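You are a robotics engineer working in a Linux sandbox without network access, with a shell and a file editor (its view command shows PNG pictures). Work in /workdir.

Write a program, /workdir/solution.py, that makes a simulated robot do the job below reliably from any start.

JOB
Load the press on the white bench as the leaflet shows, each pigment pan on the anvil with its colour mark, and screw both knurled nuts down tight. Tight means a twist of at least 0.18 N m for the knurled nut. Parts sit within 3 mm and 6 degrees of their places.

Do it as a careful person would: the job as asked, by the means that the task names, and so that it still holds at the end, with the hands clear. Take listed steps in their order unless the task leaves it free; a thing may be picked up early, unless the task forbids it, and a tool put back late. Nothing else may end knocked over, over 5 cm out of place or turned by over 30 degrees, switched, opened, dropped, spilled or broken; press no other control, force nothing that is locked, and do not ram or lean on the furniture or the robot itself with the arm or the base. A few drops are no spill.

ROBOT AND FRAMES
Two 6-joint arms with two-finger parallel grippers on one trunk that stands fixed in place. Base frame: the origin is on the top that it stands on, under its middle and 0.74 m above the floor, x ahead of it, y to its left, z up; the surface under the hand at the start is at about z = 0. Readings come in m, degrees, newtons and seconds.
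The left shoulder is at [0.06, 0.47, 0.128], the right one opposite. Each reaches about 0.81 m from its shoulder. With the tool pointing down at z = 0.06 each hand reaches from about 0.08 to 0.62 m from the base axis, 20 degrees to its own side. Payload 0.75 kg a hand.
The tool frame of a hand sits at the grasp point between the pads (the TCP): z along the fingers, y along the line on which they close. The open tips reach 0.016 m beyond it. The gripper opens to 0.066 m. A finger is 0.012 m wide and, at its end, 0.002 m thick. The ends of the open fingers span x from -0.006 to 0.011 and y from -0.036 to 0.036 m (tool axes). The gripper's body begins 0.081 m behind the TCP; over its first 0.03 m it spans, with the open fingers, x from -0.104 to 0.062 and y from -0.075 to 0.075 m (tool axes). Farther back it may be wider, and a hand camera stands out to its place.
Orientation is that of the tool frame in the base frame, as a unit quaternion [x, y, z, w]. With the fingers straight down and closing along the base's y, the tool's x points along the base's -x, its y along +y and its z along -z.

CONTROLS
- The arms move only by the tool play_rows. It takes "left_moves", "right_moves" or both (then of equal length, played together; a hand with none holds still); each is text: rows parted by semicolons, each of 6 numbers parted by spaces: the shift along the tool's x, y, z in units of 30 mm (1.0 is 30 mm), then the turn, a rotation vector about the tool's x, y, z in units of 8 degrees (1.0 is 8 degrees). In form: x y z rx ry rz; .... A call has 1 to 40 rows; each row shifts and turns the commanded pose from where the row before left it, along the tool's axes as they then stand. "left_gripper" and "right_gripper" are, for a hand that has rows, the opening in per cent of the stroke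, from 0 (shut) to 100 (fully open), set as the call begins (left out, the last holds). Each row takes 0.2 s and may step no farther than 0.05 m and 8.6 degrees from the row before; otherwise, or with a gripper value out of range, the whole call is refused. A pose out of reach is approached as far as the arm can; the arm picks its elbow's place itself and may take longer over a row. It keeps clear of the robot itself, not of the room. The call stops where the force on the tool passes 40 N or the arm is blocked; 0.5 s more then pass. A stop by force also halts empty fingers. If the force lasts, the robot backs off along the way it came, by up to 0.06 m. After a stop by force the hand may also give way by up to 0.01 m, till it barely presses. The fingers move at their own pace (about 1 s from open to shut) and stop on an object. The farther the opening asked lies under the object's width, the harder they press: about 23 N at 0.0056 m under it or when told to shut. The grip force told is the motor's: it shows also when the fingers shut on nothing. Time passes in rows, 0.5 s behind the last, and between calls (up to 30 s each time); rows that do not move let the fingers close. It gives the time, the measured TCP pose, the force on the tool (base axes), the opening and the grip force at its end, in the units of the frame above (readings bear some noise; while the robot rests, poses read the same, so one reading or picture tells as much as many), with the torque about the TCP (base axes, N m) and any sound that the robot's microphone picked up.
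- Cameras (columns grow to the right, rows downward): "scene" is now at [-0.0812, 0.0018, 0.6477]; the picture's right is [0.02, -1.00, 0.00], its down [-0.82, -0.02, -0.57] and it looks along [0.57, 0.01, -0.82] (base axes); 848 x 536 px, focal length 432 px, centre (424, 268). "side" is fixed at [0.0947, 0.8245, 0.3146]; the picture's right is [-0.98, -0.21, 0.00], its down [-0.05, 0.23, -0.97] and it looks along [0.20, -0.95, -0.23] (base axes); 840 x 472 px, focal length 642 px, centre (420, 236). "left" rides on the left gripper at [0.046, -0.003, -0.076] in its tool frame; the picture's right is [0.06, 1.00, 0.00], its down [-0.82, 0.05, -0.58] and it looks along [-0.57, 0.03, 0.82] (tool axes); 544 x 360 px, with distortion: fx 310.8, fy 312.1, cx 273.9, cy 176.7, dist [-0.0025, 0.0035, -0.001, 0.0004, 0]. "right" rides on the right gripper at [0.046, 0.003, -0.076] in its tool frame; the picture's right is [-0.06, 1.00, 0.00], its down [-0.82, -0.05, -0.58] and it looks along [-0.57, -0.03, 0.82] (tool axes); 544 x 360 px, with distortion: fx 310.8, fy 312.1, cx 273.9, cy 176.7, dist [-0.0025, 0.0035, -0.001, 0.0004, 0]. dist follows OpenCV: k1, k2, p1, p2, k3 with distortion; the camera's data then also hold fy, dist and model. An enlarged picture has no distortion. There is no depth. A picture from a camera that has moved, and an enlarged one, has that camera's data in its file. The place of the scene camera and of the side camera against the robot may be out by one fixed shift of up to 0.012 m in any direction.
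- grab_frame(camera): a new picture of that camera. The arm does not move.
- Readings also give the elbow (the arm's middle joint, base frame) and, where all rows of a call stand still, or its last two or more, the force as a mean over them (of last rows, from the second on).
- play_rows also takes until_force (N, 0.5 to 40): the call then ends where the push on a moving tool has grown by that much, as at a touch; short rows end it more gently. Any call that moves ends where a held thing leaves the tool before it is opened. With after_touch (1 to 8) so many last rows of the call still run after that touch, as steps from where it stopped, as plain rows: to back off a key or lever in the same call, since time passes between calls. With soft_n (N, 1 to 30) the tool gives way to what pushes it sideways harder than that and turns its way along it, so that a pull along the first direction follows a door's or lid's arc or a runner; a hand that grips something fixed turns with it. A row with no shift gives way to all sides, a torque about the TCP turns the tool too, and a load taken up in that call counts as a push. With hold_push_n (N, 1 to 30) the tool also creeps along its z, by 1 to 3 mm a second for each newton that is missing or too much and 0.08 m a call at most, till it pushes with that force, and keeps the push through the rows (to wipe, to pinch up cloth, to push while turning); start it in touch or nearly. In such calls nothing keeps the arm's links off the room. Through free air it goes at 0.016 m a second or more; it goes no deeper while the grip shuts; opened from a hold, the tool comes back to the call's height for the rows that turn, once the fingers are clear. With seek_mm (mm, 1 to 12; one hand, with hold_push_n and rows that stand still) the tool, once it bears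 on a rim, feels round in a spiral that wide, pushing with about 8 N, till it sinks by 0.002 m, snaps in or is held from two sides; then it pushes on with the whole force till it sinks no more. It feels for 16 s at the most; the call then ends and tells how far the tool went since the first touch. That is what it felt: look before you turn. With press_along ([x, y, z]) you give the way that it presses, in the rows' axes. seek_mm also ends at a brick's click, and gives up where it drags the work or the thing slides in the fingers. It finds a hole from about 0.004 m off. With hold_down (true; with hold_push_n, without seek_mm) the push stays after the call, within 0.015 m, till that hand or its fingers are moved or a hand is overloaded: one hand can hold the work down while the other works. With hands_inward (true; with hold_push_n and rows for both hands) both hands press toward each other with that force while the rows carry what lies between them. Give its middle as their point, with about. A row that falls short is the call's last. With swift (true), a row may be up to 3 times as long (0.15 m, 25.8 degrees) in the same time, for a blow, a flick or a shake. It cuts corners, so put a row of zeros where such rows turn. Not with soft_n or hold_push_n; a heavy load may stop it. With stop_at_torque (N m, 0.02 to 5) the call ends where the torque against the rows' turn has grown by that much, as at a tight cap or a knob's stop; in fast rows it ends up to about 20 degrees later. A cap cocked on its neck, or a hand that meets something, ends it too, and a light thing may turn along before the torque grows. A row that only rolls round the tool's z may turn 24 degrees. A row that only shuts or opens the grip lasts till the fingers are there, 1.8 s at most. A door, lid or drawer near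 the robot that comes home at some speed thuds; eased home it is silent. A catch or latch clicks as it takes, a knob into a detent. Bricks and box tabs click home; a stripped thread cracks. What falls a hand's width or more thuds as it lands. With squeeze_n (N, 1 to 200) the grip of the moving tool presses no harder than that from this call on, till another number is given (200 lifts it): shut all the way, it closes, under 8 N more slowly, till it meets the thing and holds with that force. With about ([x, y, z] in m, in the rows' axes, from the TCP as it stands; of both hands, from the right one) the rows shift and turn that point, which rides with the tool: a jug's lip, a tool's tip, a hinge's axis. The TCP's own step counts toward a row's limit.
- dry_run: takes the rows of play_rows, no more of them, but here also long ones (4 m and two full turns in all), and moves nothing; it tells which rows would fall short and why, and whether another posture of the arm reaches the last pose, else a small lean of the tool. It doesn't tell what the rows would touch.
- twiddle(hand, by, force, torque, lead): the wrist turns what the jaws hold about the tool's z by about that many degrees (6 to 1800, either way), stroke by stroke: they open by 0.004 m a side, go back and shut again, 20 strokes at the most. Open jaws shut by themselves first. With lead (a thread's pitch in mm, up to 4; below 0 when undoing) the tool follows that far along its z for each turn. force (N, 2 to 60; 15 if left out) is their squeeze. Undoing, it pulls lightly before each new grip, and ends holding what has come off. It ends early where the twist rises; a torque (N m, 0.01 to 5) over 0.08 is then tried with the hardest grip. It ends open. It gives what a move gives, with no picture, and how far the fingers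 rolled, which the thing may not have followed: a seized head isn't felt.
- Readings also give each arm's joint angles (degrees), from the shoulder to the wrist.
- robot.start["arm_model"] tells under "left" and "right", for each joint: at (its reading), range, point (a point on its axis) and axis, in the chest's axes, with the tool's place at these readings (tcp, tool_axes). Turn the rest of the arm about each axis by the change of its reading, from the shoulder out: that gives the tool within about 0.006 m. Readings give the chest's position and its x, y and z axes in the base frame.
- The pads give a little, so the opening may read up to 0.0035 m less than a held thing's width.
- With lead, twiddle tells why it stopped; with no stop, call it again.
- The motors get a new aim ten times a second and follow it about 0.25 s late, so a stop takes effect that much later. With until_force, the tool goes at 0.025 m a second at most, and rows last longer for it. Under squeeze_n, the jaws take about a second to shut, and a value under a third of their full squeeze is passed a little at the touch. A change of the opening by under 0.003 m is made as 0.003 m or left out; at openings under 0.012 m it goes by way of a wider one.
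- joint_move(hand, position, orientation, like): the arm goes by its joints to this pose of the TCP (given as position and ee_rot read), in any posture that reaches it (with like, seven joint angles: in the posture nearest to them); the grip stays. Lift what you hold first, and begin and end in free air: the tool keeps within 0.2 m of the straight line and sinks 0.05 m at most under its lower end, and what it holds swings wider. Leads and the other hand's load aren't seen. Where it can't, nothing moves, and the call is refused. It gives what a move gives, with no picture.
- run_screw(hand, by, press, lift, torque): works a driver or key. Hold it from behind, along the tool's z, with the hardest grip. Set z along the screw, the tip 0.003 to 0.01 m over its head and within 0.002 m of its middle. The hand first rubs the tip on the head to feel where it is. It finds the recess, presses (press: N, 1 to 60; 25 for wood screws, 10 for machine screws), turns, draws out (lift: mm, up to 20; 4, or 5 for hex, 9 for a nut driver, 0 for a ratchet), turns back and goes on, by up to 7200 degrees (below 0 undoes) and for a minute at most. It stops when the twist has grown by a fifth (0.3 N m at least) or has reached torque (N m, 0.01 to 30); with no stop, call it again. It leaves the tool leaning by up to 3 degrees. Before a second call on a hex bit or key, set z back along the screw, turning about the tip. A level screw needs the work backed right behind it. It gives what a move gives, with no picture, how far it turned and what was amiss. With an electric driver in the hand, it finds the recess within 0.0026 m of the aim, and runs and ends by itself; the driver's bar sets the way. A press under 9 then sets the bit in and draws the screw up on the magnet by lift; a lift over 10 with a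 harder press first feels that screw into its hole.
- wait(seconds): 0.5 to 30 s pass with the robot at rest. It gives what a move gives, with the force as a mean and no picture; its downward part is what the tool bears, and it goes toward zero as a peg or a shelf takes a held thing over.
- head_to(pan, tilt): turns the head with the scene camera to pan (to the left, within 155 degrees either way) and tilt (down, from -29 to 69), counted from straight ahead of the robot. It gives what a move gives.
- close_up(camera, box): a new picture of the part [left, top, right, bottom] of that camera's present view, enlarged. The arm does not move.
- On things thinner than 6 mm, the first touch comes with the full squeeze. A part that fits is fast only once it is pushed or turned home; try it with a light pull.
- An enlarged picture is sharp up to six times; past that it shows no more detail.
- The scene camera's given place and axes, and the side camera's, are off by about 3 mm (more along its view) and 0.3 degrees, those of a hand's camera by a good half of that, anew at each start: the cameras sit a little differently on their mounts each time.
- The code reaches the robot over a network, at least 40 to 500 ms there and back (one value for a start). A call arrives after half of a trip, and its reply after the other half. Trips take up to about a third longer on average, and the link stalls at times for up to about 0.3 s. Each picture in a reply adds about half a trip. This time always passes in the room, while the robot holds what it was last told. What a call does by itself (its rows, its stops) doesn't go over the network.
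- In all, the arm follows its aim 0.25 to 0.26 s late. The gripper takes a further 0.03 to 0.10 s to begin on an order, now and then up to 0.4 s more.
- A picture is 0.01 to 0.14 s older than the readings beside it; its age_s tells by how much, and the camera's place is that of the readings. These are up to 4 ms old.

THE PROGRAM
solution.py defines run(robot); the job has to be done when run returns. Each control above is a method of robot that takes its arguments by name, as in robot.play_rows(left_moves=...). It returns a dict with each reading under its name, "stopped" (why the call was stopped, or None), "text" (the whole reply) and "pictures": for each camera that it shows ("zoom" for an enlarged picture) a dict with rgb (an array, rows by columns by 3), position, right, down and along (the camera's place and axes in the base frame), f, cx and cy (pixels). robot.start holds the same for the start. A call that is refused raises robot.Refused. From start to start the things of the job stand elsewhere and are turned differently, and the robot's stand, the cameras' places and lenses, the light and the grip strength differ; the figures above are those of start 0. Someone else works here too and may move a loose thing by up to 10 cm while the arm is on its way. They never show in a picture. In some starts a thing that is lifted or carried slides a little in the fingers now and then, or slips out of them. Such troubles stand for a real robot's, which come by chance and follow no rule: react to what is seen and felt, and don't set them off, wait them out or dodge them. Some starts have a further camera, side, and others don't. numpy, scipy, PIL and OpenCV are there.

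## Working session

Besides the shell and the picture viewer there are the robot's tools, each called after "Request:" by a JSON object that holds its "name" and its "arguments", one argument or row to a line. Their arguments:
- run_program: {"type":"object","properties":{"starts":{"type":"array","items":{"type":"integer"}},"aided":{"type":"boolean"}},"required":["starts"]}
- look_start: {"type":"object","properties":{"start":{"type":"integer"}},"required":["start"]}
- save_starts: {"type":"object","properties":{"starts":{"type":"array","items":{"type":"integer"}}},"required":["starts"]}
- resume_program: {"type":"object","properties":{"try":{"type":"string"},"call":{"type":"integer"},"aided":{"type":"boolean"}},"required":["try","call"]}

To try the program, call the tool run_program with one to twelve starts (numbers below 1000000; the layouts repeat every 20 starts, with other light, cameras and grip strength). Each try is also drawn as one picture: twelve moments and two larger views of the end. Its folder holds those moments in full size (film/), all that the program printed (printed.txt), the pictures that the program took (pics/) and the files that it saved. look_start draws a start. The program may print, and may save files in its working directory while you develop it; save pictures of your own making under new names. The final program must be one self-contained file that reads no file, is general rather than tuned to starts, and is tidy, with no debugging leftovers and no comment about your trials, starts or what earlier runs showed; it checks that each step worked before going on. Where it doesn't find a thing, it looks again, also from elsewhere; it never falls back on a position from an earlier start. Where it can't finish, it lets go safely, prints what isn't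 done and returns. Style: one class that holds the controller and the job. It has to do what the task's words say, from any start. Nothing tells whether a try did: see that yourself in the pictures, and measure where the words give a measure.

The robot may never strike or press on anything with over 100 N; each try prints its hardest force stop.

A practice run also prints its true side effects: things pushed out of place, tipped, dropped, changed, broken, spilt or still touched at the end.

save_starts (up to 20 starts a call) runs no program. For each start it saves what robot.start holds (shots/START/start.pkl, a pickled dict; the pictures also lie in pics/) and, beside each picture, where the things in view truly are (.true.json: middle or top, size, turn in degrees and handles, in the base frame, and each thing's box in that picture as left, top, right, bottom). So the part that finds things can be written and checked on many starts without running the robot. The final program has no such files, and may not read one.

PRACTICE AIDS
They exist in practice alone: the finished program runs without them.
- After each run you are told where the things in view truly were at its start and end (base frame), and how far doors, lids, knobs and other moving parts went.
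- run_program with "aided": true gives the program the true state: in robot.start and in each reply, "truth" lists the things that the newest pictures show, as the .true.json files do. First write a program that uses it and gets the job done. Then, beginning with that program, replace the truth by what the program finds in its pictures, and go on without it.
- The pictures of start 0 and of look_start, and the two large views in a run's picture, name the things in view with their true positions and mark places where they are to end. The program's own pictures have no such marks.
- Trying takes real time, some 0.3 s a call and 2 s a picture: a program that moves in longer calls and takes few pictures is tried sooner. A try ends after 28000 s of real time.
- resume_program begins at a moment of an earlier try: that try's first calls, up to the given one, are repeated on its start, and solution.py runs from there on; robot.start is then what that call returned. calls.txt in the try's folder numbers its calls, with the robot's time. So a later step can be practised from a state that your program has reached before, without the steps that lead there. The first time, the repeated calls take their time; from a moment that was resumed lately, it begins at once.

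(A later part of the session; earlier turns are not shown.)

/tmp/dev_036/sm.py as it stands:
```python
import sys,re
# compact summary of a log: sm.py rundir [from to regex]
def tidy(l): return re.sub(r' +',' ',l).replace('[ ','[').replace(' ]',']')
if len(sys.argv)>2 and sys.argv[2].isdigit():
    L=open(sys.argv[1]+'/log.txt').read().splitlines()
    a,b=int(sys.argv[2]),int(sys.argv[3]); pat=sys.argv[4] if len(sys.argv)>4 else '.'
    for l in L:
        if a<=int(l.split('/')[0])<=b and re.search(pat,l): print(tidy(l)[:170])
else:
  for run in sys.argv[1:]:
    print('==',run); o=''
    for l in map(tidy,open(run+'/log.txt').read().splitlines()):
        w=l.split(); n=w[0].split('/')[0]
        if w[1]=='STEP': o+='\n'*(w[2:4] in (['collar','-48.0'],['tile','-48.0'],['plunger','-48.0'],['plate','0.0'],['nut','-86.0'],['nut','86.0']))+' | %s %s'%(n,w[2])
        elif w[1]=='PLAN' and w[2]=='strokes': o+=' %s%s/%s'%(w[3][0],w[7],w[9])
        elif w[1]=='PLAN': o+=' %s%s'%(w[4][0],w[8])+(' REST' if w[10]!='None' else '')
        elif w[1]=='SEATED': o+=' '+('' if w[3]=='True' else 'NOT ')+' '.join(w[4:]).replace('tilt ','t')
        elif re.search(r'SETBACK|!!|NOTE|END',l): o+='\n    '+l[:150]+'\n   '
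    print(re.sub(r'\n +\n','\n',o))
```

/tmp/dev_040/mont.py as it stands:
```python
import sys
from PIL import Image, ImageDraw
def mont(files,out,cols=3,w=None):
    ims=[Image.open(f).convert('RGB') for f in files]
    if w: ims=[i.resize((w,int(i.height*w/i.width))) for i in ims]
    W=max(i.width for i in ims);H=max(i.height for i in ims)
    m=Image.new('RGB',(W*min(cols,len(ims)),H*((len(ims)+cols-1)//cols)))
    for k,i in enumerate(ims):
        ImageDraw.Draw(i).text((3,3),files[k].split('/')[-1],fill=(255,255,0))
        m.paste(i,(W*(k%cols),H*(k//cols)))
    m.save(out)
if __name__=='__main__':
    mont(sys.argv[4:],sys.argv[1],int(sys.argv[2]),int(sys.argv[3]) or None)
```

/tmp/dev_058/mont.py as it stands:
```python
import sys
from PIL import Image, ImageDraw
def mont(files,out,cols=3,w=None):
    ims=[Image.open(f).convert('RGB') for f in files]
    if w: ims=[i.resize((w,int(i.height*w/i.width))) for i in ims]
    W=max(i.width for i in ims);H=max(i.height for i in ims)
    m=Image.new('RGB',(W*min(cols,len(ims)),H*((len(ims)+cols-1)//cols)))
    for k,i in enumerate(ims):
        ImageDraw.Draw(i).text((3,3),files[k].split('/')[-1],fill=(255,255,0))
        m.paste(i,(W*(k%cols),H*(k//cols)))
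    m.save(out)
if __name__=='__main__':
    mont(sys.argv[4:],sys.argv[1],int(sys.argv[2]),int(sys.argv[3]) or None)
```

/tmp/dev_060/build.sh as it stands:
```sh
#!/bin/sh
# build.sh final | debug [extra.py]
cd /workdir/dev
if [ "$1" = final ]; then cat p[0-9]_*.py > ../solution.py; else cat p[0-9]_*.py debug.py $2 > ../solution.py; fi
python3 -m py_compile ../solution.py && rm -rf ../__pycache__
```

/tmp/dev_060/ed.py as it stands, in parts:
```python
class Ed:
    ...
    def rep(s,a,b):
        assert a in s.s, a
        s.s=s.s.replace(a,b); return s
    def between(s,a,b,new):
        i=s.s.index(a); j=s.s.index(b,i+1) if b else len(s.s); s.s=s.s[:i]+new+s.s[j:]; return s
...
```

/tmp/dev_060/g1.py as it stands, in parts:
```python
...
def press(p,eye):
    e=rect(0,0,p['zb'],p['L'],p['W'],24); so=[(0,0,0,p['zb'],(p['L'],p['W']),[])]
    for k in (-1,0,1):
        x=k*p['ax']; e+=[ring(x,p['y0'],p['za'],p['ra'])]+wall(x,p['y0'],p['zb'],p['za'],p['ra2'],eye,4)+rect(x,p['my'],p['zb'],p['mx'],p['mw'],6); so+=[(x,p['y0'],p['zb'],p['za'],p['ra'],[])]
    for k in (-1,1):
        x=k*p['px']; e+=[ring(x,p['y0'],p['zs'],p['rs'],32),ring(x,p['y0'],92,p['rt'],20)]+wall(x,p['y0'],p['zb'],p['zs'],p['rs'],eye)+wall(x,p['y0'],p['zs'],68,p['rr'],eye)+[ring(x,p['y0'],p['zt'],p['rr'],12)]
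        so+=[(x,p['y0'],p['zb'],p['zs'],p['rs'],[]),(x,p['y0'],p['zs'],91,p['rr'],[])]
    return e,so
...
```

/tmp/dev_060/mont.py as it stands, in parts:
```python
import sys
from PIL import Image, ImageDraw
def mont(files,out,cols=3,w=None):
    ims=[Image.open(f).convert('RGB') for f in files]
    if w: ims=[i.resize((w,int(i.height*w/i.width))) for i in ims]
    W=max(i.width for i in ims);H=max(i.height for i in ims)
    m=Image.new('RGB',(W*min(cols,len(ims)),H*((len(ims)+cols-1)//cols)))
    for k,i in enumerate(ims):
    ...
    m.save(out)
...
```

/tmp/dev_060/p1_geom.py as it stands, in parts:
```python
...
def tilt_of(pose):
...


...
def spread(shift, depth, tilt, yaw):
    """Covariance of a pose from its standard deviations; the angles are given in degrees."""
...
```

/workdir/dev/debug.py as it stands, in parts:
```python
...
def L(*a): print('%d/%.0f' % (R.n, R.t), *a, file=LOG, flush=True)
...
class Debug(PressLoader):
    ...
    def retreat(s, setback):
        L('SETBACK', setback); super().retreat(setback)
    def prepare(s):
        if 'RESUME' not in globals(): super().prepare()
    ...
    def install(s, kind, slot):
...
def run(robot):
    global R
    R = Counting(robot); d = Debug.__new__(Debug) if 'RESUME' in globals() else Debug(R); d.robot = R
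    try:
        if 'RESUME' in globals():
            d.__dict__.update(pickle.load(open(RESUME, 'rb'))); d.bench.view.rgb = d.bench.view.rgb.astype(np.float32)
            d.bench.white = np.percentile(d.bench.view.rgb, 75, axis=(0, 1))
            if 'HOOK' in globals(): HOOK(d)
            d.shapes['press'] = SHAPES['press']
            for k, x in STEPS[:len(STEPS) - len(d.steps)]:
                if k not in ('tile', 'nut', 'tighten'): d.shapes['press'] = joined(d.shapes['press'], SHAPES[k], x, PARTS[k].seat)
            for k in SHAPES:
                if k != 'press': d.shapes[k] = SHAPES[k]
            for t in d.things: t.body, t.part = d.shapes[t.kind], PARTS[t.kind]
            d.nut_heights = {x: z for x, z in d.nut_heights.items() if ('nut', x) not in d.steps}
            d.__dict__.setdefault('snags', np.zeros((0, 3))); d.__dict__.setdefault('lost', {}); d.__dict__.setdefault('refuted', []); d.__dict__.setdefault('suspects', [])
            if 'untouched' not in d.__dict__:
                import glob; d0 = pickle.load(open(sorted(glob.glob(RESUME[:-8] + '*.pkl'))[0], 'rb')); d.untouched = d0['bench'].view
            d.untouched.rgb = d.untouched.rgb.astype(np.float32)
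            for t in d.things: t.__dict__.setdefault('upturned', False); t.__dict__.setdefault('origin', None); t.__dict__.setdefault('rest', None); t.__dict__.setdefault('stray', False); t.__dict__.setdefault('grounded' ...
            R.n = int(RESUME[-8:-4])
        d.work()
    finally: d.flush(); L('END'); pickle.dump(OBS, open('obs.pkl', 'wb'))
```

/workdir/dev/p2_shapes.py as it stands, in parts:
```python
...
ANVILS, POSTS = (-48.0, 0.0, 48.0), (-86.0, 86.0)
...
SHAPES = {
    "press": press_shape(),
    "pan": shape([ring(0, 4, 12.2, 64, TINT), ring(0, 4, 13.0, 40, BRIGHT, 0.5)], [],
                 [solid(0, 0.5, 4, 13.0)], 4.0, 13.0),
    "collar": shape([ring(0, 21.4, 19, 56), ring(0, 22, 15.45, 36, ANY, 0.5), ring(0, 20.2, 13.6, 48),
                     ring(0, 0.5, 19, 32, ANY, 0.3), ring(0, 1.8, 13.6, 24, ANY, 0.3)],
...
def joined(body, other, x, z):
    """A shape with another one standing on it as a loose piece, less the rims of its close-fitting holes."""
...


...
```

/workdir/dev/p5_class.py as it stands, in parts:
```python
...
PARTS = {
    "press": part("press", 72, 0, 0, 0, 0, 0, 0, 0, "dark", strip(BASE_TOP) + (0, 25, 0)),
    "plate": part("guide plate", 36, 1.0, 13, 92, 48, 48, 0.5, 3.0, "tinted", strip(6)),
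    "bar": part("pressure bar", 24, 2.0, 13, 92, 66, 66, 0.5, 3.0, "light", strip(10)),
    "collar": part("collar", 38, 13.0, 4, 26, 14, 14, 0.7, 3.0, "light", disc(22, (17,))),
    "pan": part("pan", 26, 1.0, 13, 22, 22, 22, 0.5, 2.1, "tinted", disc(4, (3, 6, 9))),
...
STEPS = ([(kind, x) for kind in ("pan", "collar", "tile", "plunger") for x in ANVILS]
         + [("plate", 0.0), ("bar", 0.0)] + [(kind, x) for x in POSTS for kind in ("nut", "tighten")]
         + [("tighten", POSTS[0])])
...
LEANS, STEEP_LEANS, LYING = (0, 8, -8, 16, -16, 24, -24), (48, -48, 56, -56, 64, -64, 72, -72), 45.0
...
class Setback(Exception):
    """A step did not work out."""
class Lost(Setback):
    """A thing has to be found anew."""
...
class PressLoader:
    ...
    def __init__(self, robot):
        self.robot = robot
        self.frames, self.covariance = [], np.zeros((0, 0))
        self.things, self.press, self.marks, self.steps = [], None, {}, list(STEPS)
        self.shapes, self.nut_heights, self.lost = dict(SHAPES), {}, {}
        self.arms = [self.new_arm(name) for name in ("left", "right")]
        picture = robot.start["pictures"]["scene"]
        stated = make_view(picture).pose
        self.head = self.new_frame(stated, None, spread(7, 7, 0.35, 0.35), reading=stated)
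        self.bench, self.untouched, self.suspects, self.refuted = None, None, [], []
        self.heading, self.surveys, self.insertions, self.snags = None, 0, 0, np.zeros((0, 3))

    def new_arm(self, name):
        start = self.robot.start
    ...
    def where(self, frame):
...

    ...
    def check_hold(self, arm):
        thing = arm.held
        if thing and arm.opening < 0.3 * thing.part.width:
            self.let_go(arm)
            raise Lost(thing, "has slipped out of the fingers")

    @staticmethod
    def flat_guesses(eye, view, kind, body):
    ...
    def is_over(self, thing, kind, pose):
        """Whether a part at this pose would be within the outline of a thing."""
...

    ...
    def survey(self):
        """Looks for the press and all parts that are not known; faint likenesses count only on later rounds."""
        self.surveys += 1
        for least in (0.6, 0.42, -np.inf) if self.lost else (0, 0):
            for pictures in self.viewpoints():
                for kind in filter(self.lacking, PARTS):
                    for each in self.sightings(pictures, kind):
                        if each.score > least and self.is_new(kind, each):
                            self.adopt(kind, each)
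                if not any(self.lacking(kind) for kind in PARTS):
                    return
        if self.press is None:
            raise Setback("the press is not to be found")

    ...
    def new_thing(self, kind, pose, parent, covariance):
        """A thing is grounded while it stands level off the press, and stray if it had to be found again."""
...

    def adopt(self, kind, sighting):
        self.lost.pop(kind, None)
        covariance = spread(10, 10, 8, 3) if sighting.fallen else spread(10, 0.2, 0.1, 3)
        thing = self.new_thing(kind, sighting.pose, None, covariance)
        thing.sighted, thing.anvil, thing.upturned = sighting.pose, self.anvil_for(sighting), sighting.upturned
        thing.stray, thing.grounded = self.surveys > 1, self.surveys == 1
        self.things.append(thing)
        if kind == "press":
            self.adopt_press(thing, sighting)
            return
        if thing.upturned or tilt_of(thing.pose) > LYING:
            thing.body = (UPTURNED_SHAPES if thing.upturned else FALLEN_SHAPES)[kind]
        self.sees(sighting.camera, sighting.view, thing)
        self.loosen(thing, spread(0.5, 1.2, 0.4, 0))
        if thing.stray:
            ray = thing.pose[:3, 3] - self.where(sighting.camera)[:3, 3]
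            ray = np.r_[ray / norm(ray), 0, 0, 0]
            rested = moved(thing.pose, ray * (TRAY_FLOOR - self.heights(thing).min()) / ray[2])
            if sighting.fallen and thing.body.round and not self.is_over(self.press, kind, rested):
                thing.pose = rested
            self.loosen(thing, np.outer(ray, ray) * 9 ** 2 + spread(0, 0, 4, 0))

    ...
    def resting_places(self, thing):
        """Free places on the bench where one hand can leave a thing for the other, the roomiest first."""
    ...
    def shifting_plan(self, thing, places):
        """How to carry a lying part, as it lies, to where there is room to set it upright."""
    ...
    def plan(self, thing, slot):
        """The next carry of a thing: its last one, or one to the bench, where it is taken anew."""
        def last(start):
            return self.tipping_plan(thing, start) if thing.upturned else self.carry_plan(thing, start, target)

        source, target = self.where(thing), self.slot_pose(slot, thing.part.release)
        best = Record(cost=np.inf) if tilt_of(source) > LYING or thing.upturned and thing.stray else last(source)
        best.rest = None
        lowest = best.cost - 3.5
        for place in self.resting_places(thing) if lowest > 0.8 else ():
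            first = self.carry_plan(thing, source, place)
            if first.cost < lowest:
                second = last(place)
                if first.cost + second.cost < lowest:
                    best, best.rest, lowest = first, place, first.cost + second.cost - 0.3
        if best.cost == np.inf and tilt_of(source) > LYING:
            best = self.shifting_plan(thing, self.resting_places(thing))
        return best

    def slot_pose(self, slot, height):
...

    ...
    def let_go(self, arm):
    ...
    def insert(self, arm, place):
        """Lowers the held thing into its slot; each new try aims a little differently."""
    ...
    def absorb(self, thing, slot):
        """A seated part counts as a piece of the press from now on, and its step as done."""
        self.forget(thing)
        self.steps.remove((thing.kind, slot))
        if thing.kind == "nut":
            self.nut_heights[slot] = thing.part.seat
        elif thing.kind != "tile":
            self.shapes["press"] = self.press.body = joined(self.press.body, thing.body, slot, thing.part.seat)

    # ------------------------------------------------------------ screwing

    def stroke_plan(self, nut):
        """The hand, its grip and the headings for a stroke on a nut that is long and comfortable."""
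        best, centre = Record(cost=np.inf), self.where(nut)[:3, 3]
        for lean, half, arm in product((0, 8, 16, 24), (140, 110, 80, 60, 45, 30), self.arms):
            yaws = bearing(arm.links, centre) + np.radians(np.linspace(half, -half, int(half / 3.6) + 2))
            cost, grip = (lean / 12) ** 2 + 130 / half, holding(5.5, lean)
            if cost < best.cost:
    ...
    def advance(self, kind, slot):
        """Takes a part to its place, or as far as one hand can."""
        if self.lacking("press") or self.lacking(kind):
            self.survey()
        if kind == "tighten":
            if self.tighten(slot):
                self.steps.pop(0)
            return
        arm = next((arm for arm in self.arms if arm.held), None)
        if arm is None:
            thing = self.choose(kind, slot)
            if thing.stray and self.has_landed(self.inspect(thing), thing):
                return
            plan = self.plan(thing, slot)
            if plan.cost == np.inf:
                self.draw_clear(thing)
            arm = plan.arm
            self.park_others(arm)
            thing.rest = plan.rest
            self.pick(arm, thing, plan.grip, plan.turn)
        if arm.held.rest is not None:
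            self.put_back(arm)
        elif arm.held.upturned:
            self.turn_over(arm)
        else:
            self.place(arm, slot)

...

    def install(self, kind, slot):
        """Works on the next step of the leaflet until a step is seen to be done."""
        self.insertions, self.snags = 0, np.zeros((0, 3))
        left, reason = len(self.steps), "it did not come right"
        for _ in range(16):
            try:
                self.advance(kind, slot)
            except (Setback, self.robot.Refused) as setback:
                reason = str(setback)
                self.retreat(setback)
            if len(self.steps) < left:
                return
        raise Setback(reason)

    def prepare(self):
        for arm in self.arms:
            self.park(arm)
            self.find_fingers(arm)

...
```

```bash
cd /workdir/dev; python3 sm.py ../runs/063_start27 640 720 'NOTE|SETBACK|STEP|SEATED|SURVEY|PLAN|ap |mv ' | head -70
```

```text
654/1470 mv 20 z148.3 miss [0.5 -0.5 9.9 -1.2 -0.1 0.3] bias [0. 0. 0. 0. 0. 0.] F [7.2 -12. 1.7] w66.0 post [61. 83. -0.]
656/1479 mv 16 z205.6 miss [-2. 2.7 -1.6 0.2 0.7 0.] bias [0. 0. 0. 0. 0. 0.] F [5. -5.3 2.3] w66.0 post [104. 92. 20.]
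658/1489 mv 9 z205.6 miss [-1.4 -1.7 -7.9 1.1 1.2 0.1] bias [0. 0. 0. 0. 0. 0.] F [-4.6 8.8 -4.9] w66.0 post [76. 94. 40.]
660/1498 mv 8 z205.6 miss [-0.7 -0.9 3.1 -0.6 0.5 -0.] bias [0. 0. 0. 0. 0. 0.] F [1.5 -4. 3.7] w66.0 post [102. 89. 52.]
662/1508 mv 11 z205.6 miss [-0.3 -1.6 -12.4 1.2 1.5 -0.2] bias [0. 0. 0. 0. 0. 0.] F [-5.7 14.5 -5.7] w66.0 post [42. 103. 52.]
664/1517 mv 16 z241.3 miss [-0.5 -0.4 -4.1 0.5 0.5 -0.1] bias [0. 0. 0. 0. 0. 0.] F [4.7 -3. 4.] w66.0 post [104. 91. 1.]
665/1520 mv 9 z205.6 miss [0.7 -1.3 0.4 -1. 0.3 0.4] bias [0. 0. 0. 0. 0. 0.] F [-0.2 0.9 5.6] w66.0 post [104. 93. -19.]
667/1526 mv 10 z205.6 miss [-0.8 0.4 0.4 -0.2 -0. 0.3] bias [0. 0. 0. 0. 0. 0.] F [-2.8 -6.3 -0.7] w66.0 post [76. 94. -39.]
668/1526 NOTE adopt plunger 0.65 fallen
668/1526 NOTE found [('plunger', [353, -51, 18], 106)]
669/1534 mv 14 z148.3 miss [-1.7 -2.9 -4.6 -0.8 0. 0.6] bias [0. 0. 0. 0. 0. 0.] F [1.2 2.8 4.5] w66.0 post [53. 87. 2.]
671/1534 NOTE lies plunger [356. -50. 17.] tilt 107 on press [-114. 66.] False 
671/1534 PLAN plunger 0.0 right cost 14.4 lean 72 rest [150. 0.] 3.8s
672/1545 mv 25 z74.0 miss [-2.9 -3.7 -5.1 -0.8 -0.2 0.4] bias [0. 0. 0. 0. 0. 0.] F [2.7 1. 4.1] w23.5 post [40. 95. -44.]
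674/1551 ap z28.8 miss [-1.2 -4.6 -3.8 -0.6 0.2 0.1] bias [0. 0. 0. 0. 0. 0.] F [1.3 1.2 3.6] w23.5 post [51. 83. -41.]
675/1554 ap z28.8 miss [-0.4 -0.3 -0.1 -0.4 0. 0.1] bias [-1.1 -4. -3.4 -0.5 0.1 0.1] F [3.7 1.4 4.] w23.5 post [52. 83. -40.]
677/1557 ap z16.1 miss [-0.5 -3.1 -10.1 -0.8 -0.6 0.6] bias [-1.1 -4. -3.4 -0.5 0.1 0.1] F [2.6 1.5 13.9] w23.7 post [53. 82. -40.]
678/1560 ap z16.1 miss [-0.3 -3.1 -10. -0.7 0. 0.1] bias [-1.5 -6.6 -12.3 -1.2 -0.4 0.7] F [-2. -3.1 21.] w23.5 post [53. 82. -40.]
678/1560 SETBACK the right hand is held up
679/1562 mv 4 z49.6 miss [1.1 -0.5 5.9 0.2 0.9 -0.5] bias [-1.5 -6.6 -12.3 -1.2 -0.4 0.7] F [0.2 1.3 -6.2] w23.5 post [51. 85. -40.]
680/1568 mv 26 z148.3 miss [0.2 -3.9 -5.2 -0.9 0.4 -0.] bias [0. 0. 0. 0. 0. 0.] F [10.8 16.2 2.2] w66.0 post [54. 86. 2.]
682/1568 NOTE lies plunger [356. -50. 15.] tilt 107 on press [-115. 65.] False 
682/1568 PLAN plunger 0.0 right cost 29.1 lean 72 rest [150. 0.] 4.8s
683/1579 mv 26 z72.5 miss [-1.7 -2.2 -0.3 -0.6 0.2 0.2] bias [0. 0. 0. 0. 0. 0.] F [2.2 0.9 5.2] w23.2 post [41. 94. -43.]
685/1584 ap z28.0 miss [-1.6 -2. -0. -0.5 0.2 -0.] bias [0. 0. 0. 0. 0. 0.] F [1.6 1.4 3.6] w23.2 post [52. 83. -40.]
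686/1587 ap z28.0 miss [-0.3 -1.2 0.5 0.1 -0.2 0.1] bias [-1.4 -1.7 -0. -0.4 0.2 -0.] F [-1.1 -2.3 2.6] w23.2 post [52. 83. -41.]
688/1590 ap z15.9 miss [0.5 -3.2 -9.6 -0.4 -0.3 0.4] bias [-1.4 -1.7 -0. -0.4 0.2 -0.] F [-6.7 -7.3 13.1] w23.5 post [52. 83. -41.]
689/1593 ap z15.9 miss [0.1 -3.7 -9.6 -0.7 -0.2 0.4] bias [-1. -4.4 -8.5 -0.8 -0.1 0.3] F [3.7 1. 21.9] w23.2 post [52. 82. -40.]
689/1593 SETBACK the right hand is held up
690/1595 mv 4 z49.0 miss [1. -1. 6.5 -0.2 0.2 -0.4] bias [-1. -4.4 -8.5 -0.8 -0.1 0.3] F [3.4 3.5 -7.1] w23.2 post [50. 86. -40.]
691/1602 mv 27 z148.3 miss [-0.3 -3.1 -3.4 -0.9 0.8 0.1] bias [0. 0. 0. 0. 0. 0.] F [11.2 16.7 2.7] w65.5 post [54. 85. 2.]
693/1602 NOTE lies plunger [356. -49. 15.] tilt 107 on press [-113. 65.] False 
693/1602 PLAN plunger 0.0 right cost 43.8 lean 72 rest [150. 0.] 5.8s
694/1613 mv 26 z72.3 miss [-2.4 -0.9 1.6 -0.3 -0. 0.3] bias [0. 0. 0. 0. 0. 0.] F [2.1 1.3 4.] w23.0 post [44. 92. -44.]
696/1618 ap z27.7 miss [-1. -1.2 1.4 -0.3 0.2 -0.1] bias [0. 0. 0. 0. 0. 0.] F [-5.9 -5.7 5.] w23.0 post [53. 82. -42.]
697/1621 ap z27.7 miss [-1.1 -0.9 1. -0.2 0.1 -0.1] bias [-0.9 -1. 1.3 -0.3 0.2 -0.1] F [-1.8 -1.9 5.9] w23.0 post [53. 82. -42.]
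699/1624 ap z14.9 miss [0.6 -3.3 -9.8 -0.6 -0.5 0.3] bias [-0.9 -1. 1.3 -0.3 0.2 -0.1] F [-3.2 -3.9 13.7] w23.2 post [53. 82. -43.]
700/1627 ap z14.9 miss [0.4 -3.6 -9.5 -0.5 0.3 0.1] bias [-0.4 -3.8 -7.4 -0.9 -0.2 0.2] F [1.3 -1.2 22.6] w23.2 post [53. 81. -42.]
700/1627 SETBACK the right hand is held up
701/1629 mv 4 z48.4 miss [0.2 -0.1 7.2 0.2 0.8 -0.5] bias [-0.4 -3.8 -7.4 -0.9 -0.2 0.2] F [-0.9 0.7 -6.4] w23.0 post [51. 84. -43.]
702/1636 mv 27 z148.3 miss [-0.5 -1.7 -0.7 -0.5 0.8 -0.1] bias [0. 0. 0. 0. 0. 0.] F [10.5 15.4 2.] w66.0 post [55. 85. 2.]
704/1636 NOTE lies plunger [356. -49. 15.] tilt 107 on press [-114. 65.] False 
704/1636 PLAN plunger 0.0 right cost 57.9 lean 72 rest [150. 0.] 5.1s
705/1647 mv 26 z72.0 miss [-2.2 1.8 5.1 -0.1 -0. 0.1] bias [0. 0. 0. 0. 0. 0.] F [2.4 1.9 4.2] w22.5 post [46. 91. -44.]
707/1652 ap z27.5 miss [-1. -0. 0.2 -0. -0.2 -0.1] bias [0. 0. 0. 0. 0. 0.] F [2.3 -0.1 10.9] w22.8 post [54. 81. -42.]
709/1655 ap z15.5 miss [-2.6 -1.4 -10.4 -0.8 0.1 0.4] bias [0. 0. 0. 0. 0. 0.] F [0.8 -2. 18.5] w23.0 post [55. 80. -41.]
710/1658 ap z15.5 miss [-3.1 -2.3 -10.4 -1. -0.1 0.8] bias [-2.3 -1. -9.3 -0.7 0.1 0.4] F [2.7 -2.2 27.6] w23.0 post [55. 80. -42.]
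710/1658 SETBACK the right hand is held up
711/1660 mv 4 z49.3 miss [2.1 -0.8 13. 0.4 0.3 -0.4] bias [-2.3 -1. -9.3 -0.7 0.1 0.4] F [2.1 2.3 -6.8] w22.5 post [53. 83. -42.]
712/1667 mv 28 z148.3 miss [1. -0.9 1.9 -0.3 0.8 -0.6] bias [0. 0. 0. 0. 0. 0.] F [10.3 14.3 1.6] w66.0 post [55. 85. 2.]
714/1667 NOTE lies plunger [355. -49. 15.] tilt 107 on press [-113. 65.] False 
714/1667 PLAN plunger 0.0 right cost 75.4 lean 72 rest [150. 0.] 6.0s
715/1678 mv 25 z72.1 miss [-1.1 -0.1 7.7 0.2 -0. -0.2] bias [0. 0. 0. 0. 0. 0.] F [1.3 1.1 4.5] w23.2 post [45. 91. -44.]
717/1683 ap z27.5 miss [-0.3 -1.4 0.6 -0.2 -0.5 0.1] bias [0. 0. 0. 0. 0. 0.] F [6.4 3.1 13.2] w23.5 post [54. 81. -42.]
719/1686 ap z15.7 miss [-1.5 -3.6 -9.7 -0.8 -0.2 0.6] bias [0. 0. 0. 0. 0. 0.] F [-3.3 -3.3 20.6] w23.2 post [55. 80. -42.]
720/1689 ap z15.7 miss [-1.4 -3.7 -9.7 -1.3 0.5 0.2] bias [-1.3 -3. -8.7 -0.7 -0.2 0.5] F [4.7 0. 27.8] w23.2 post [56. 79. -41.]
720/1689 SETBACK the right hand is held up
```

```bash
cd /workdir/dev; ls ../runs/063_start27 | grep '^o06[67]' | tr '\n' ' '; ls ../runs/063_start27/pics | head -3; cat p4_hand.py; python3 mont.py /tmp/m.png 2 700 ../runs/063_start27/o0670.jpg ../runs/063_start27/o0673.jpg ../runs/063_start27/o0676.jpg ../runs/063_start27/o0671.jpg
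```

```text
o0661.jpg o0663.jpg o0666.jpg o0668.jpg o0670.jpg o0671.jpg o0673.jpg o0676.jpg 000_left.json
000_left.png
000_right.json


# ---------------------------------------------------------------- the arm and the hand

FULL_OPENING = 66.0
EASY_BEND, LEAST_BEND, MOST_PITCH = 36.0, 25.0, 121.0
LIFT = np.array([0.3, 1, 1, -2])  # how base, shoulder, elbow and wrist share in a small lift
UP, DOWN = np.sign(LIFT), -np.sign(LIFT)


def arm_links(model, chest):
    shoulder, elbow, wrist = np.array(model["point"])[[1, 3, 5]] * 1000
    return Record(shoulder=shoulder + chest, upper=norm(elbow - shoulder), fore=norm(wrist - elbow),
                  hand=norm(np.array(model["tcp"]) * 1000 - wrist))


def wrist_from_shoulder(links, tool):
    return tool[:3, 3] - links.hand * tool[:3, 2] - links.shoulder


def posture(links, tool):
    """Bend of the elbow, pitch and roll of the wrist in degrees; the bend is 0 beyond reach."""
    ray = wrist_from_shoulder(links, tool)
    bend = np.arccos(np.clip((ray @ ray - links.upper ** 2 - links.fore ** 2) / (2 * links.upper * links.fore), -1, 1))
    dip = np.arctan2(links.upper * sin(bend), links.fore + links.upper * cos(bend))
    forearm = turned(np.array([-ray[1], ray[0], 0]) / norm(ray[:2]) * dip) @ ray / norm(ray)
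    x, y, z = forearm @ tool[:3, :3]
    return np.degrees([bend, np.arctan2(np.hypot(x, y), z), np.arctan2(-y, -x)])


def within_reach(links, tool, bend):
    """The pose, drawn towards the shoulder as far as is needed to keep the elbow bent."""
    ray = wrist_from_shoulder(links, tool)
    longest = links.upper ** 2 + links.fore ** 2 + 2 * links.upper * links.fore * cos(np.radians(bend))
    excess = max(0.0, 1 - np.sqrt(max(longest - ray[2] ** 2, 1.0)) / norm(ray[:2]))
    return shifted(tool, -excess * ray * (1, 1, 0))


def joint_angles(links, tool):
    """The angles of base, shoulder, elbow and wrist in degrees, counted leftward and upward."""
    ray, bend = wrist_from_shoulder(links, tool), np.radians(posture(links, tool)[0])
    shoulder = np.arctan2(ray[2], norm(ray[:2]))
    shoulder += np.arctan2(links.fore * sin(bend), links.upper + links.fore * cos(bend))
    pitch = np.arctan2(tool[2, 2], tool[:2, 2] @ ray[:2] / norm(ray[:2]))
    return np.degrees([np.arctan2(ray[1], ray[0]), shoulder, -bend, pitch - shoulder + bend])


def swing(links, tool, turns):
    """The pose after these four joints have turned by so many degrees."""
    base, shoulder = np.radians(joint_angles(links, tool)[:2])
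    across = np.array([sin(base), -cos(base), 0])
    elbow = links.upper * np.array([cos(shoulder) * cos(base), cos(shoulder) * sin(base), sin(shoulder)])
    joints = ((0, np.array([0, 0, 1])), (0, across), (elbow, across), (wrist_from_shoulder(links, tool), across))
    for (point, axis), turn in reversed(list(zip(joints, np.radians(turns)))):
        centre = links.shoulder + point
        tool = rigid(turned(turn * axis), centre) @ shifted(tool, -centre)
    return tool


def led(links, tool, ways, lift=0.0):
    """The command for a pose, or for a lift above it, that leads the joints against friction on their ways."""
    reach = norm(tool[:2, 3] - links.shoulder[:2])
    ahead, back = np.array([(0.2, 0.0055 * max(reach - 230, 0), 0.5, 0.0), (-0.15, -0.45, -0.2, -0.2)])
    lead = (ahead + back) / 2 + ways * (ahead - back) / 2
    return swing(links, tool, lead + np.degrees(lift / (reach + 260)) * LIFT)


def bearing(links, position):
    return np.arctan2(position[1] - links.shoulder[1], position[0] - links.shoulder[0])


def swivel(links, tool):
    """How far the hand is turned about the vertical from the arm's own direction."""
    return wrapped(np.arctan2(-tool[0, 1], tool[1, 1]) - bearing(links, tool[:3, 3]))


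def swung(links, start, end, stride):
    """Poses from start to end that keep a held thing upright and do not wind the wrist up."""
    swivels = np.array([swivel(links, start), swivel(links, end)])
    headings = swivels + [bearing(links, start[:3, 3]), bearing(links, end[:3, 3])]
    first, last = (standing(yaw=-yaw) @ rigid(pose[:3, :3]) for yaw, pose in zip(headings, (start, end)))
    lean = rotvec_of(inv(first) @ last)
    count = int(max(norm(end[:3, 3] - start[:3, 3]) / stride,
                    (abs(headings[1] - headings[0]) + norm(lean)) / np.radians(7))) + 1
    poses = []
    for share in np.arange(1, count + 1) / count:
        position = start[:3, 3] + share * (end[:3, 3] - start[:3, 3])
        yaw = bearing(links, position) + np.interp(share, (0, 1), swivels)
        poses.append(standing(*position, yaw) @ first @ rigid(turned(share * lean)))
    return poses


def straight(start, end, stride):
    twist = twist_between(start, end)
    count = int(max(norm(twist[:3]) / stride, norm(twist[3:]) / np.radians(7.5))) + 1
    return [moved(start, twist * k / count) for k in range(1, count + 1)]


def vantage(tool):
    """The pose drawn back, where the tool leans, so far that it points at what lay under it."""
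    return shifted(tool, tool[:3, 2] * (1, 1, 0) * (tool[2, 3] - 55) / tool[2, 2])


def holding(height, lean):
    """Pose of the tool in the frame of a part whose axis meets the finger ends at that height."""
    turn = turned([0, -np.radians(lean), 0]) @ np.diag([-1.0, 1, -1])
    return rigid(turn, (0, 0, height)) @ rigid(None, (-TIP_MIDDLE - np.clip(lean / 12, -2, 2), 0, -TIP_Z))


def holding_aslant(body, lean):
    """Pose of the tool in the frame of a part that lies on its side."""
    return holding(0.58 * body.height, lean) @ standing(z=4)


def tipped(grip):
    """How a part that is held at a steep lean is tipped as it is set down; let go, it rights itself."""
    axis = np.cross(grip[:3, 2], (0, 0, -1))
    excess = min(np.arctan2(norm(axis), -grip[2, 2]) - np.radians(36), np.radians(28))
    return rigid(turned(excess * axis / norm(axis))) if excess > 0 else np.eye(4)


def at_finger_ends(points, tool, opening):
    """How many of these points lie where the open fingers end."""
    x, y, z = apply(inv(tool), points).T
    return np.sum((abs(x - TIP_MIDDLE) < 8) & (abs(abs(y) - opening / 2 - 1) < 6) & (abs(z - TIP_Z + 7) < 10))


@cache
def hand_points(opening):
    """Points on those sides of the fingers, rail, camera, bracket and wrist that can meet something."""
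    points = []
    for z in np.arange(TIP_Z, -66, -4.0):
        half, thick = (np.interp(-z, (-TIP_Z, 20, 36, 47, 66), sizes)
                       for sizes in ((5, 12.5, 17, 25, 26), (1.5, 17.5, 25, 34, 38)))
        xs, ys = np.linspace(-half, half, int(half / 3) + 2), np.linspace(0, thick, int(thick / 6) + 2)
        rim = [(x, y) for x in xs for y in ys if abs(x) == half or y in (0, thick)]
        points += [on_finger((TIP_MIDDLE + x, y, z), side, opening) for x, y in rim for side in (-1, 1)]
    for low, high, half, z in ((-26, 30, 75, -68), (34, 62, 14, -64), (-34, 36, 40, -82), (-108, 36, 24, -95)):
        points += [(x, y, z) for x in np.linspace(low, high, (high - low) // 7 + 1)
                   for y in np.linspace(-half, half, half // 4 + 1)]
    return np.vstack([points] + [ring(0, z, 45, 12)[:, :3] for z in range(-250, -110, 20)])
```

View /tmp/m.png

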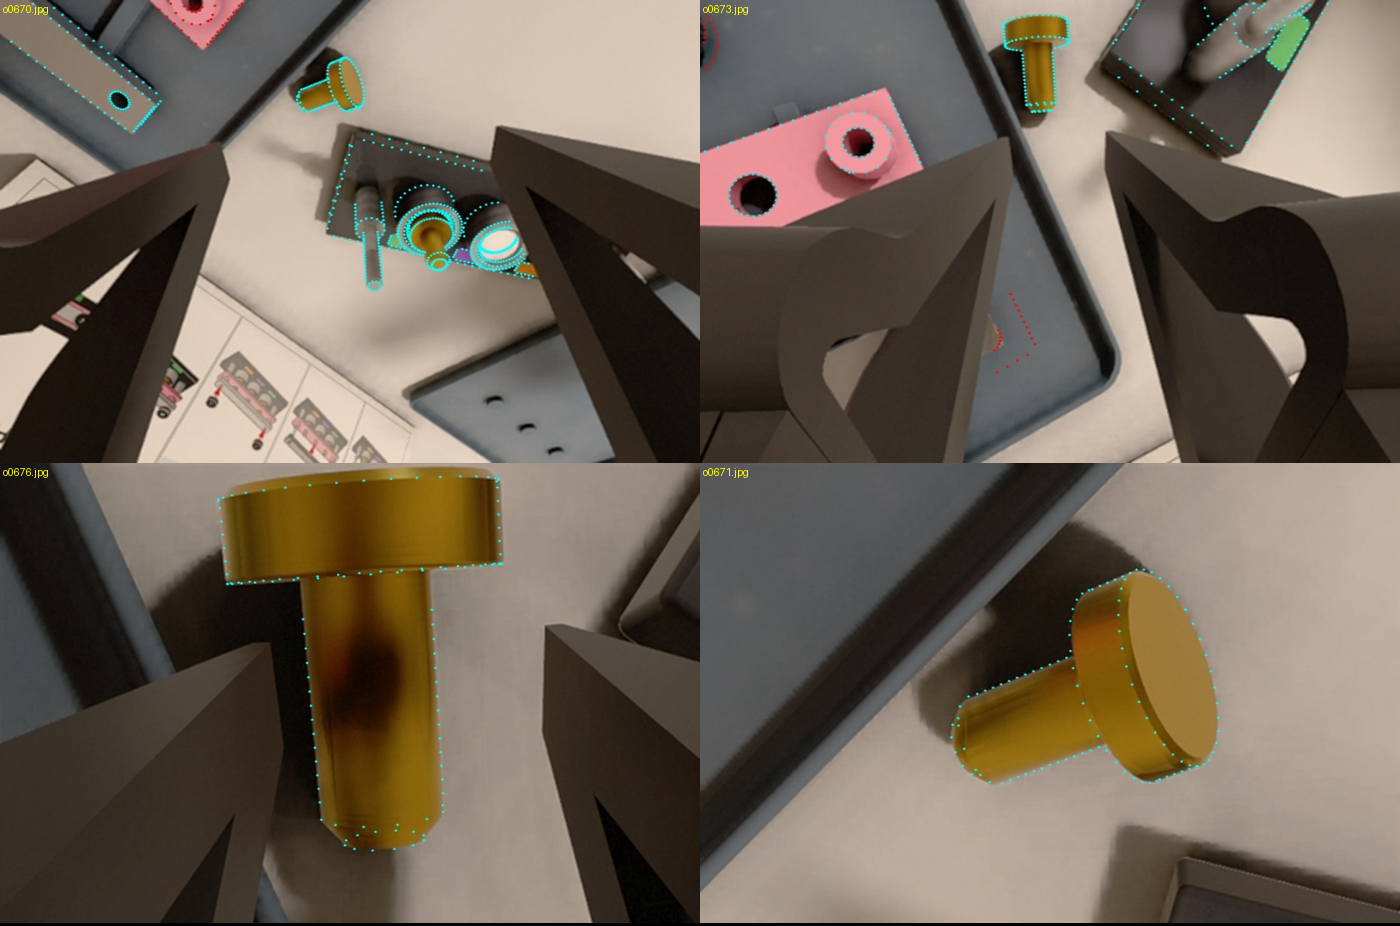

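```bash
cd /workdir/dev; cp -r /workdir/dev /tmp/dev_063; cat ed.py; head -30 p1_geom.py; cat > /tmp/e1.py <<'EOF'
import sys; sys.path.insert(0, '/workdir/dev')
from ed import Ed
with Ed('/workdir/dev/p5_class.py') as e:
    e.rep('''        self.heading, self.surveys, self.insertions, self.snags = None, 0, 0, np.zeros((0, 3))
''', '''        self.heading, self.surveys, self.insertions, self.snags = None, 0, 0, np.zeros((0, 3))
        self.attempts, self.vain_surveys, self.shaken = Counter(), 0, False
''')
    e.rep('''            self.let_go(arm)
            raise Lost(thing, "has slipped out of the fingers")
''', '''            self.let_go(arm)
            self.shaken = bool(self.bare_pans())
            raise Lost(thing, "has slipped out of the fingers")
''')
    e.rep('''        self.surveys += 1
        for least in''', '''        self.surveys, self.vain_surveys = self.surveys + 1, self.vain_surveys + 1
        for least in''')
    e.rep('''        self.lost.pop(kind, None)
        covariance =''', '''        self.lost.pop(kind, None)
        self.vain_surveys = 0
        covariance =''')
    e.rep('''        best = Record(cost=np.inf) if tilt_of(source) > LYING or thing.upturned and thing.stray else last(source)
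        best.rest = None
''', '''        lying = tilt_of(source) > LYING
        best = Record(cost=np.inf) if lying or thing.stray and (thing.upturned or self.shaken) else last(source)
        best.rest = None
''')
    e.rep('''        if best.cost == np.inf and tilt_of(source) > LYING:
            best = self.shifting_plan(thing, self.resting_places(thing))
        return best
''', '''        if lying and best.cost > 12:
            best = min(best, self.shifting_plan(thing, self.resting_places(thing)), key=lambda each: each.cost)
        return best
''')
    e.between('''        elif thing.kind != "tile":
            self.shapes["press"] =''', '''    # ------------------------------------------------------------ screwing''', '''        self.reshape()

    def reshape(self):
        """Builds the shape of the press with those seated parts that show and stay where they are."""
        body = SHAPES["press"]
        for kind, slot in STEPS:
            if (kind, slot) not in self.steps and kind not in ("tile", "nut", "tighten"):
                body = joined(body, SHAPES[kind], slot, PARTS[kind].seat)
        self.shapes["press"] = self.press.body = body

    def bare_pans(self):
        return [slot for slot in ANVILS if ("pan", slot) not in self.steps and ("collar", slot) in self.steps]

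    def reopen_pans(self):
        """What has fallen may have struck the pans that no collar holds yet, so they count as strays again."""
        for slot in reversed(self.bare_pans()):
            pan = self.new_thing("pan", self.slot_pose(slot, PARTS["pan"].seat), None, spread(3, 2, 3, 1))
            pan.sighted, pan.anvil, pan.stray = pan.pose, slot, True
            self.things.append(pan)
            self.steps.insert(0, ("pan", slot))
        self.shaken = False
        self.reshape()

''')
EOF
sed -n '/^class Ed/,$p' ed.py | head -30
```

```text
class Ed:
    def __init__(s,f): s.f=f; s.s=open(f).read()
    def rep(s,a,b):
        assert a in s.s, a
        s.s=s.s.replace(a,b); return s
    def between(s,a,b,new):
        i=s.s.index(a); j=s.s.index(b,i+1) if b else len(s.s); s.s=s.s[:i]+new+s.s[j:]; return s
    def __enter__(s): return s
    def __exit__(s,t,*a):
        if t is None: open(s.f,'w').write(s.s)
"""Loads the three-pan press as its leaflet shows and screws both knurled nuts tight.

The parts are found by matching their known shapes to the edges in the pictures. Every match corrects one joint
estimate of the hands, the cameras and the things, which makes up for the errors of the arms' own readings.
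Lengths are in millimetres and poses are 4x4 matrices.
"""
from functools import cache
from itertools import product
from math import cos, sin
from types import SimpleNamespace as Record

import cv2
import numpy as np
from scipy.spatial.transform import Rotation

inv = np.linalg.inv
norm = np.linalg.norm


# ---------------------------------------------------------------- poses

def rigid(rotation=None, position=(0, 0, 0)):
    pose = np.eye(4)
    if rotation is not None:
        pose[:3, :3] = rotation
    pose[:3, 3] = position
    return pose


def turned(rotvec):
class Ed:
    def __init__(s,f): s.f=f; s.s=open(f).read()
    def rep(s,a,b):
        assert a in s.s, a
        s.s=s.s.replace(a,b); return s
    def between(s,a,b,new):
        i=s.s.index(a); j=s.s.index(b,i+1) if b else len(s.s); s.s=s.s[:i]+new+s.s[j:]; return s
    def __enter__(s): return s
    def __exit__(s,t,*a):
        if t is None: open(s.f,'w').write(s.s)
```

```bash
cd /workdir/dev; cat >> /tmp/e1.py <<'EOF'
    e.rep('''        best = Record(cost=np.inf) if lying or thing.stray and (thing.upturned or self.shaken) else last(source)
        best.rest = None
        lowest = best.cost - 3.5
''', '''        best = Record(cost=np.inf) if lying or thing.upturned and thing.stray else last(source)
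        best.rest, lowest = None, np.inf if self.shaken else best.cost - 3.5
''')
    e.rep('''                return
            plan = self.plan(thing, slot)
''', '''                return
            if self.shaken and not self.is_over(self.press, kind, self.where(thing)):
                self.reopen_pans()
                return
            plan = self.plan(thing, slot)
''')
    e.between('''    def install(self, kind, slot):''', '''    def prepare(self):''', '''    def install(self, kind, slot):
        """Works on the next step of the leaflet until a step is seen to be done or an earlier one is open again."""
        self.insertions, self.snags = 0, np.zeros((0, 3))
        left, reason = len(self.steps), "it did not come right"
        while len(self.steps) == left:
            self.attempts[kind, slot] += 1
            if self.attempts[kind, slot] > 20 or self.vain_surveys >= 3:
                raise Setback(reason)
            try:
                self.advance(kind, slot)
            except (Setback, self.robot.Refused) as setback:
                reason = str(setback)
                self.retreat(setback)

''')
with Ed('/workdir/dev/p1_geom.py') as e:
    e.rep('from functools import cache\n', 'from collections import Counter\nfrom functools import cache\n')
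with Ed('/workdir/dev/debug.py') as e:
    e.rep("d.__dict__.setdefault('suspects', [])\n", "d.__dict__.setdefault('suspects', [])\n            d.attempts, d.vain_surveys = Counter(), 0; d.__dict__.setdefault('shaken', False)\n")
    e.rep("    def prepare(s):", "    def reopen_pans(s):\n        L('NOTE reopen', s.bare_pans()); super().reopen_pans()\n    def prepare(s):")
EOF
python3 /tmp/e1.py && ./build.sh debug && echo ok
for n in 21 26 23; do echo == $n; python3 sm.py ../runs/063_start$n 100 480 'NOTE|SETBACK|STEP|SEATED' | head -32 | cut -c1-130; done
```

```text
ok
== 21
102/261 NOTE adopt pan 0.90 
102/261 NOTE found [('pan', [192, 223, 13], 0)]
106/272 NOTE lies pan [192. 223. 13.] tilt 0 on press [-188. 272.] True 
132/333 SEATED pan True [0.5 -0.4 -0.5] tilt 0.3
132/333 STEP pan 48.0
142/370 NOTE drop pan [243. 37. 135.] on press [-82. 110.]
146/378 SETBACK the pan has slipped out of the fingers
153/387 NOTE adopt pan 0.93 
153/387 NOTE found [('pan', [239, 35, 13], 0)]
157/402 NOTE lies pan [243. 36. 6.] tilt 0 on press [-81. 110.] True 
192/492 SEATED pan True [0.7 0. -0.] tilt 0.2
192/492 STEP collar -48.0
204/534 NOTE drop collar [218. -62. 144.] on press [-74. 9.]
208/544 SETBACK the collar has slipped out of the fingers
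222/569 NOTE adopt collar 0.62 fallen
222/569 NOTE found [('collar', [264, -15, 4], 1)]
226/586 NOTE lies collar [266. -15. -1.] tilt 0 on press [-43. 69.] True 
261/669 SEATED collar True [-0.1 0. -0.8] tilt 0.3
261/669 STEP collar 0.0
275/714 NOTE drop collar [282. -94. 71.] on press [-4. -2.]
282/724 SEATED collar True [0.6 0.4 -0.6] tilt 1.0
282/724 STEP collar 48.0
291/752 NOTE drop collar [266. 236. 120.] on press [-120. 307.]
295/762 SETBACK the collar has slipped out of the fingers
302/769 NOTE adopt collar 0.75 
302/769 NOTE found [('collar', [267, 236, 4], 0)]
306/792 NOTE lies collar [267. 235. 3.] tilt 0 on press [-119. 308.] True 
367/945 SEATED collar True [0.5 0.3 -0.7] tilt 0.2
367/945 STEP tile -48.0
378/983 NOTE drop tile [313. 39. 139.] on press [-16. 135.]
382/991 SETBACK the tile has slipped out of the fingers
389/999 NOTE adopt tile 0.68 fallen
== 26
112/229 SEATED pan True [0.1 1. 0.] tilt 0.2
112/229 STEP pan 48.0
122/255 NOTE drop pan [246. 236. 98.] on press [-84. -225.]
126/261 SETBACK the pan has slipped out of the fingers
133/267 NOTE adopt pan 0.93 
133/267 NOTE found [('pan', [248, 237, 13], 0)]
137/277 NOTE lies pan [247. 237. 16.] tilt 0 on press [-85. -226.] True 
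166/328 SEATED pan True [0.5 0.2 0.2] tilt 0.5
166/328 STEP collar -48.0
175/353 NOTE drop collar [290. 40. 141.] on press [-67. -26.]
185/364 SETBACK the collar is not in sight
226/475 NOTE adopt collar 0.59 fallen
226/475 NOTE found [('collar', [396, 74, 24], 92)]
229/489 NOTE lies collar [400. 74. 21.] tilt 90 on press [-182. -25.] False 
283/610 SEATED collar True [0.6 -0.8 -0.6] tilt 0.1
283/610 STEP collar 0.0
294/637 NOTE drop collar [327. 251. 122.] on press [-165. -215.]
298/643 SETBACK the collar has slipped out of the fingers
305/649 NOTE adopt collar 0.76 
305/649 NOTE found [('collar', [328, 253, 4], 0)]
309/665 NOTE lies collar [328. 253. 4.] tilt 0 on press [-167. -217.] True 
342/723 SEATED collar True [0.4 0.7 -0.6] tilt 0.6
342/723 STEP collar 48.0
351/747 NOTE drop collar [279. 226. 131.] on press [-111. -207.]
355/754 SETBACK the collar has slipped out of the fingers
362/761 NOTE adopt collar 0.75 
362/761 NOTE found [('collar', [279, 224, 4], 0)]
366/775 NOTE lies collar [280. 223. 5.] tilt 0 on press [-111. -203.] True 
400/836 SEATED collar True [0.7 -0.1 -0.5] tilt 0.1
400/836 STEP tile -48.0
410/862 NOTE drop tile [392. 159. 128.] on press [-199. -108.]
414/868 SETBACK the tile has slipped out of the fingers
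== 23
101/232 NOTE lies pan [226. 402. 15.] tilt 0 on press [-145. -315.] True 
132/299 SEATED pan True [-0.6 0. -0.7] tilt 0.2
132/299 STEP pan 48.0
145/334 NOTE drop pan [219. 292. 127.] on press [-79. -227.]
149/342 SETBACK the pan has slipped out of the fingers
156/349 NOTE adopt pan 0.93 
156/349 NOTE found [('pan', [214, 285, 13], 0)]
160/361 NOTE lies pan [219. 290. 5.] tilt 0 on press [-77. -226.] True 
196/442 SEATED pan True [0.6 0.9 0.1] tilt 0.6
196/442 STEP collar -48.0
199/449 SETBACK the collar is not in sight
206/459 NOTE adopt collar 0.75 
206/459 NOTE found [('collar', [324, 225, 4], 0)]
210/477 NOTE lies collar [324. 225. 4.] tilt 0 on press [-129. -113.] True 
220/504 NOTE drop collar [320. 87. 136.] on press [-50. -0.]
227/514 SEATED collar True [-0.1 -0.7 -0.4] tilt 0.4
227/514 STEP collar 0.0
241/554 NOTE drop collar [291. 263. 133.] on press [-122. -163.]
245/562 SETBACK the collar has slipped out of the fingers
252/570 NOTE adopt collar 0.74 
252/570 NOTE found [('collar', [292, 260, 4], 0)]
256/585 NOTE lies collar [292. 259. 3.] tilt 0 on press [-121. -159.] True 
268/614 SETBACK the collar has slipped out of the fingers
275/621 NOTE adopt collar 0.74 
275/621 NOTE found [('collar', [300, 266, 4], 0)]
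279/635 NOTE lies collar [300. 265. 4.] tilt 0 on press [-131. -160.] True 
309/698 SEATED collar True [0.7 0.5 -0.8] tilt 0.2
309/698 STEP collar 48.0
318/733 NOTE drop collar [239. 34. 139.] on press [46. 0.]
328/747 SETBACK the collar is not in sight
354/842 NOTE adopt collar 0.67 fallen
354/842 NOTE found [('collar', [301, 73, 10], 31)]
```

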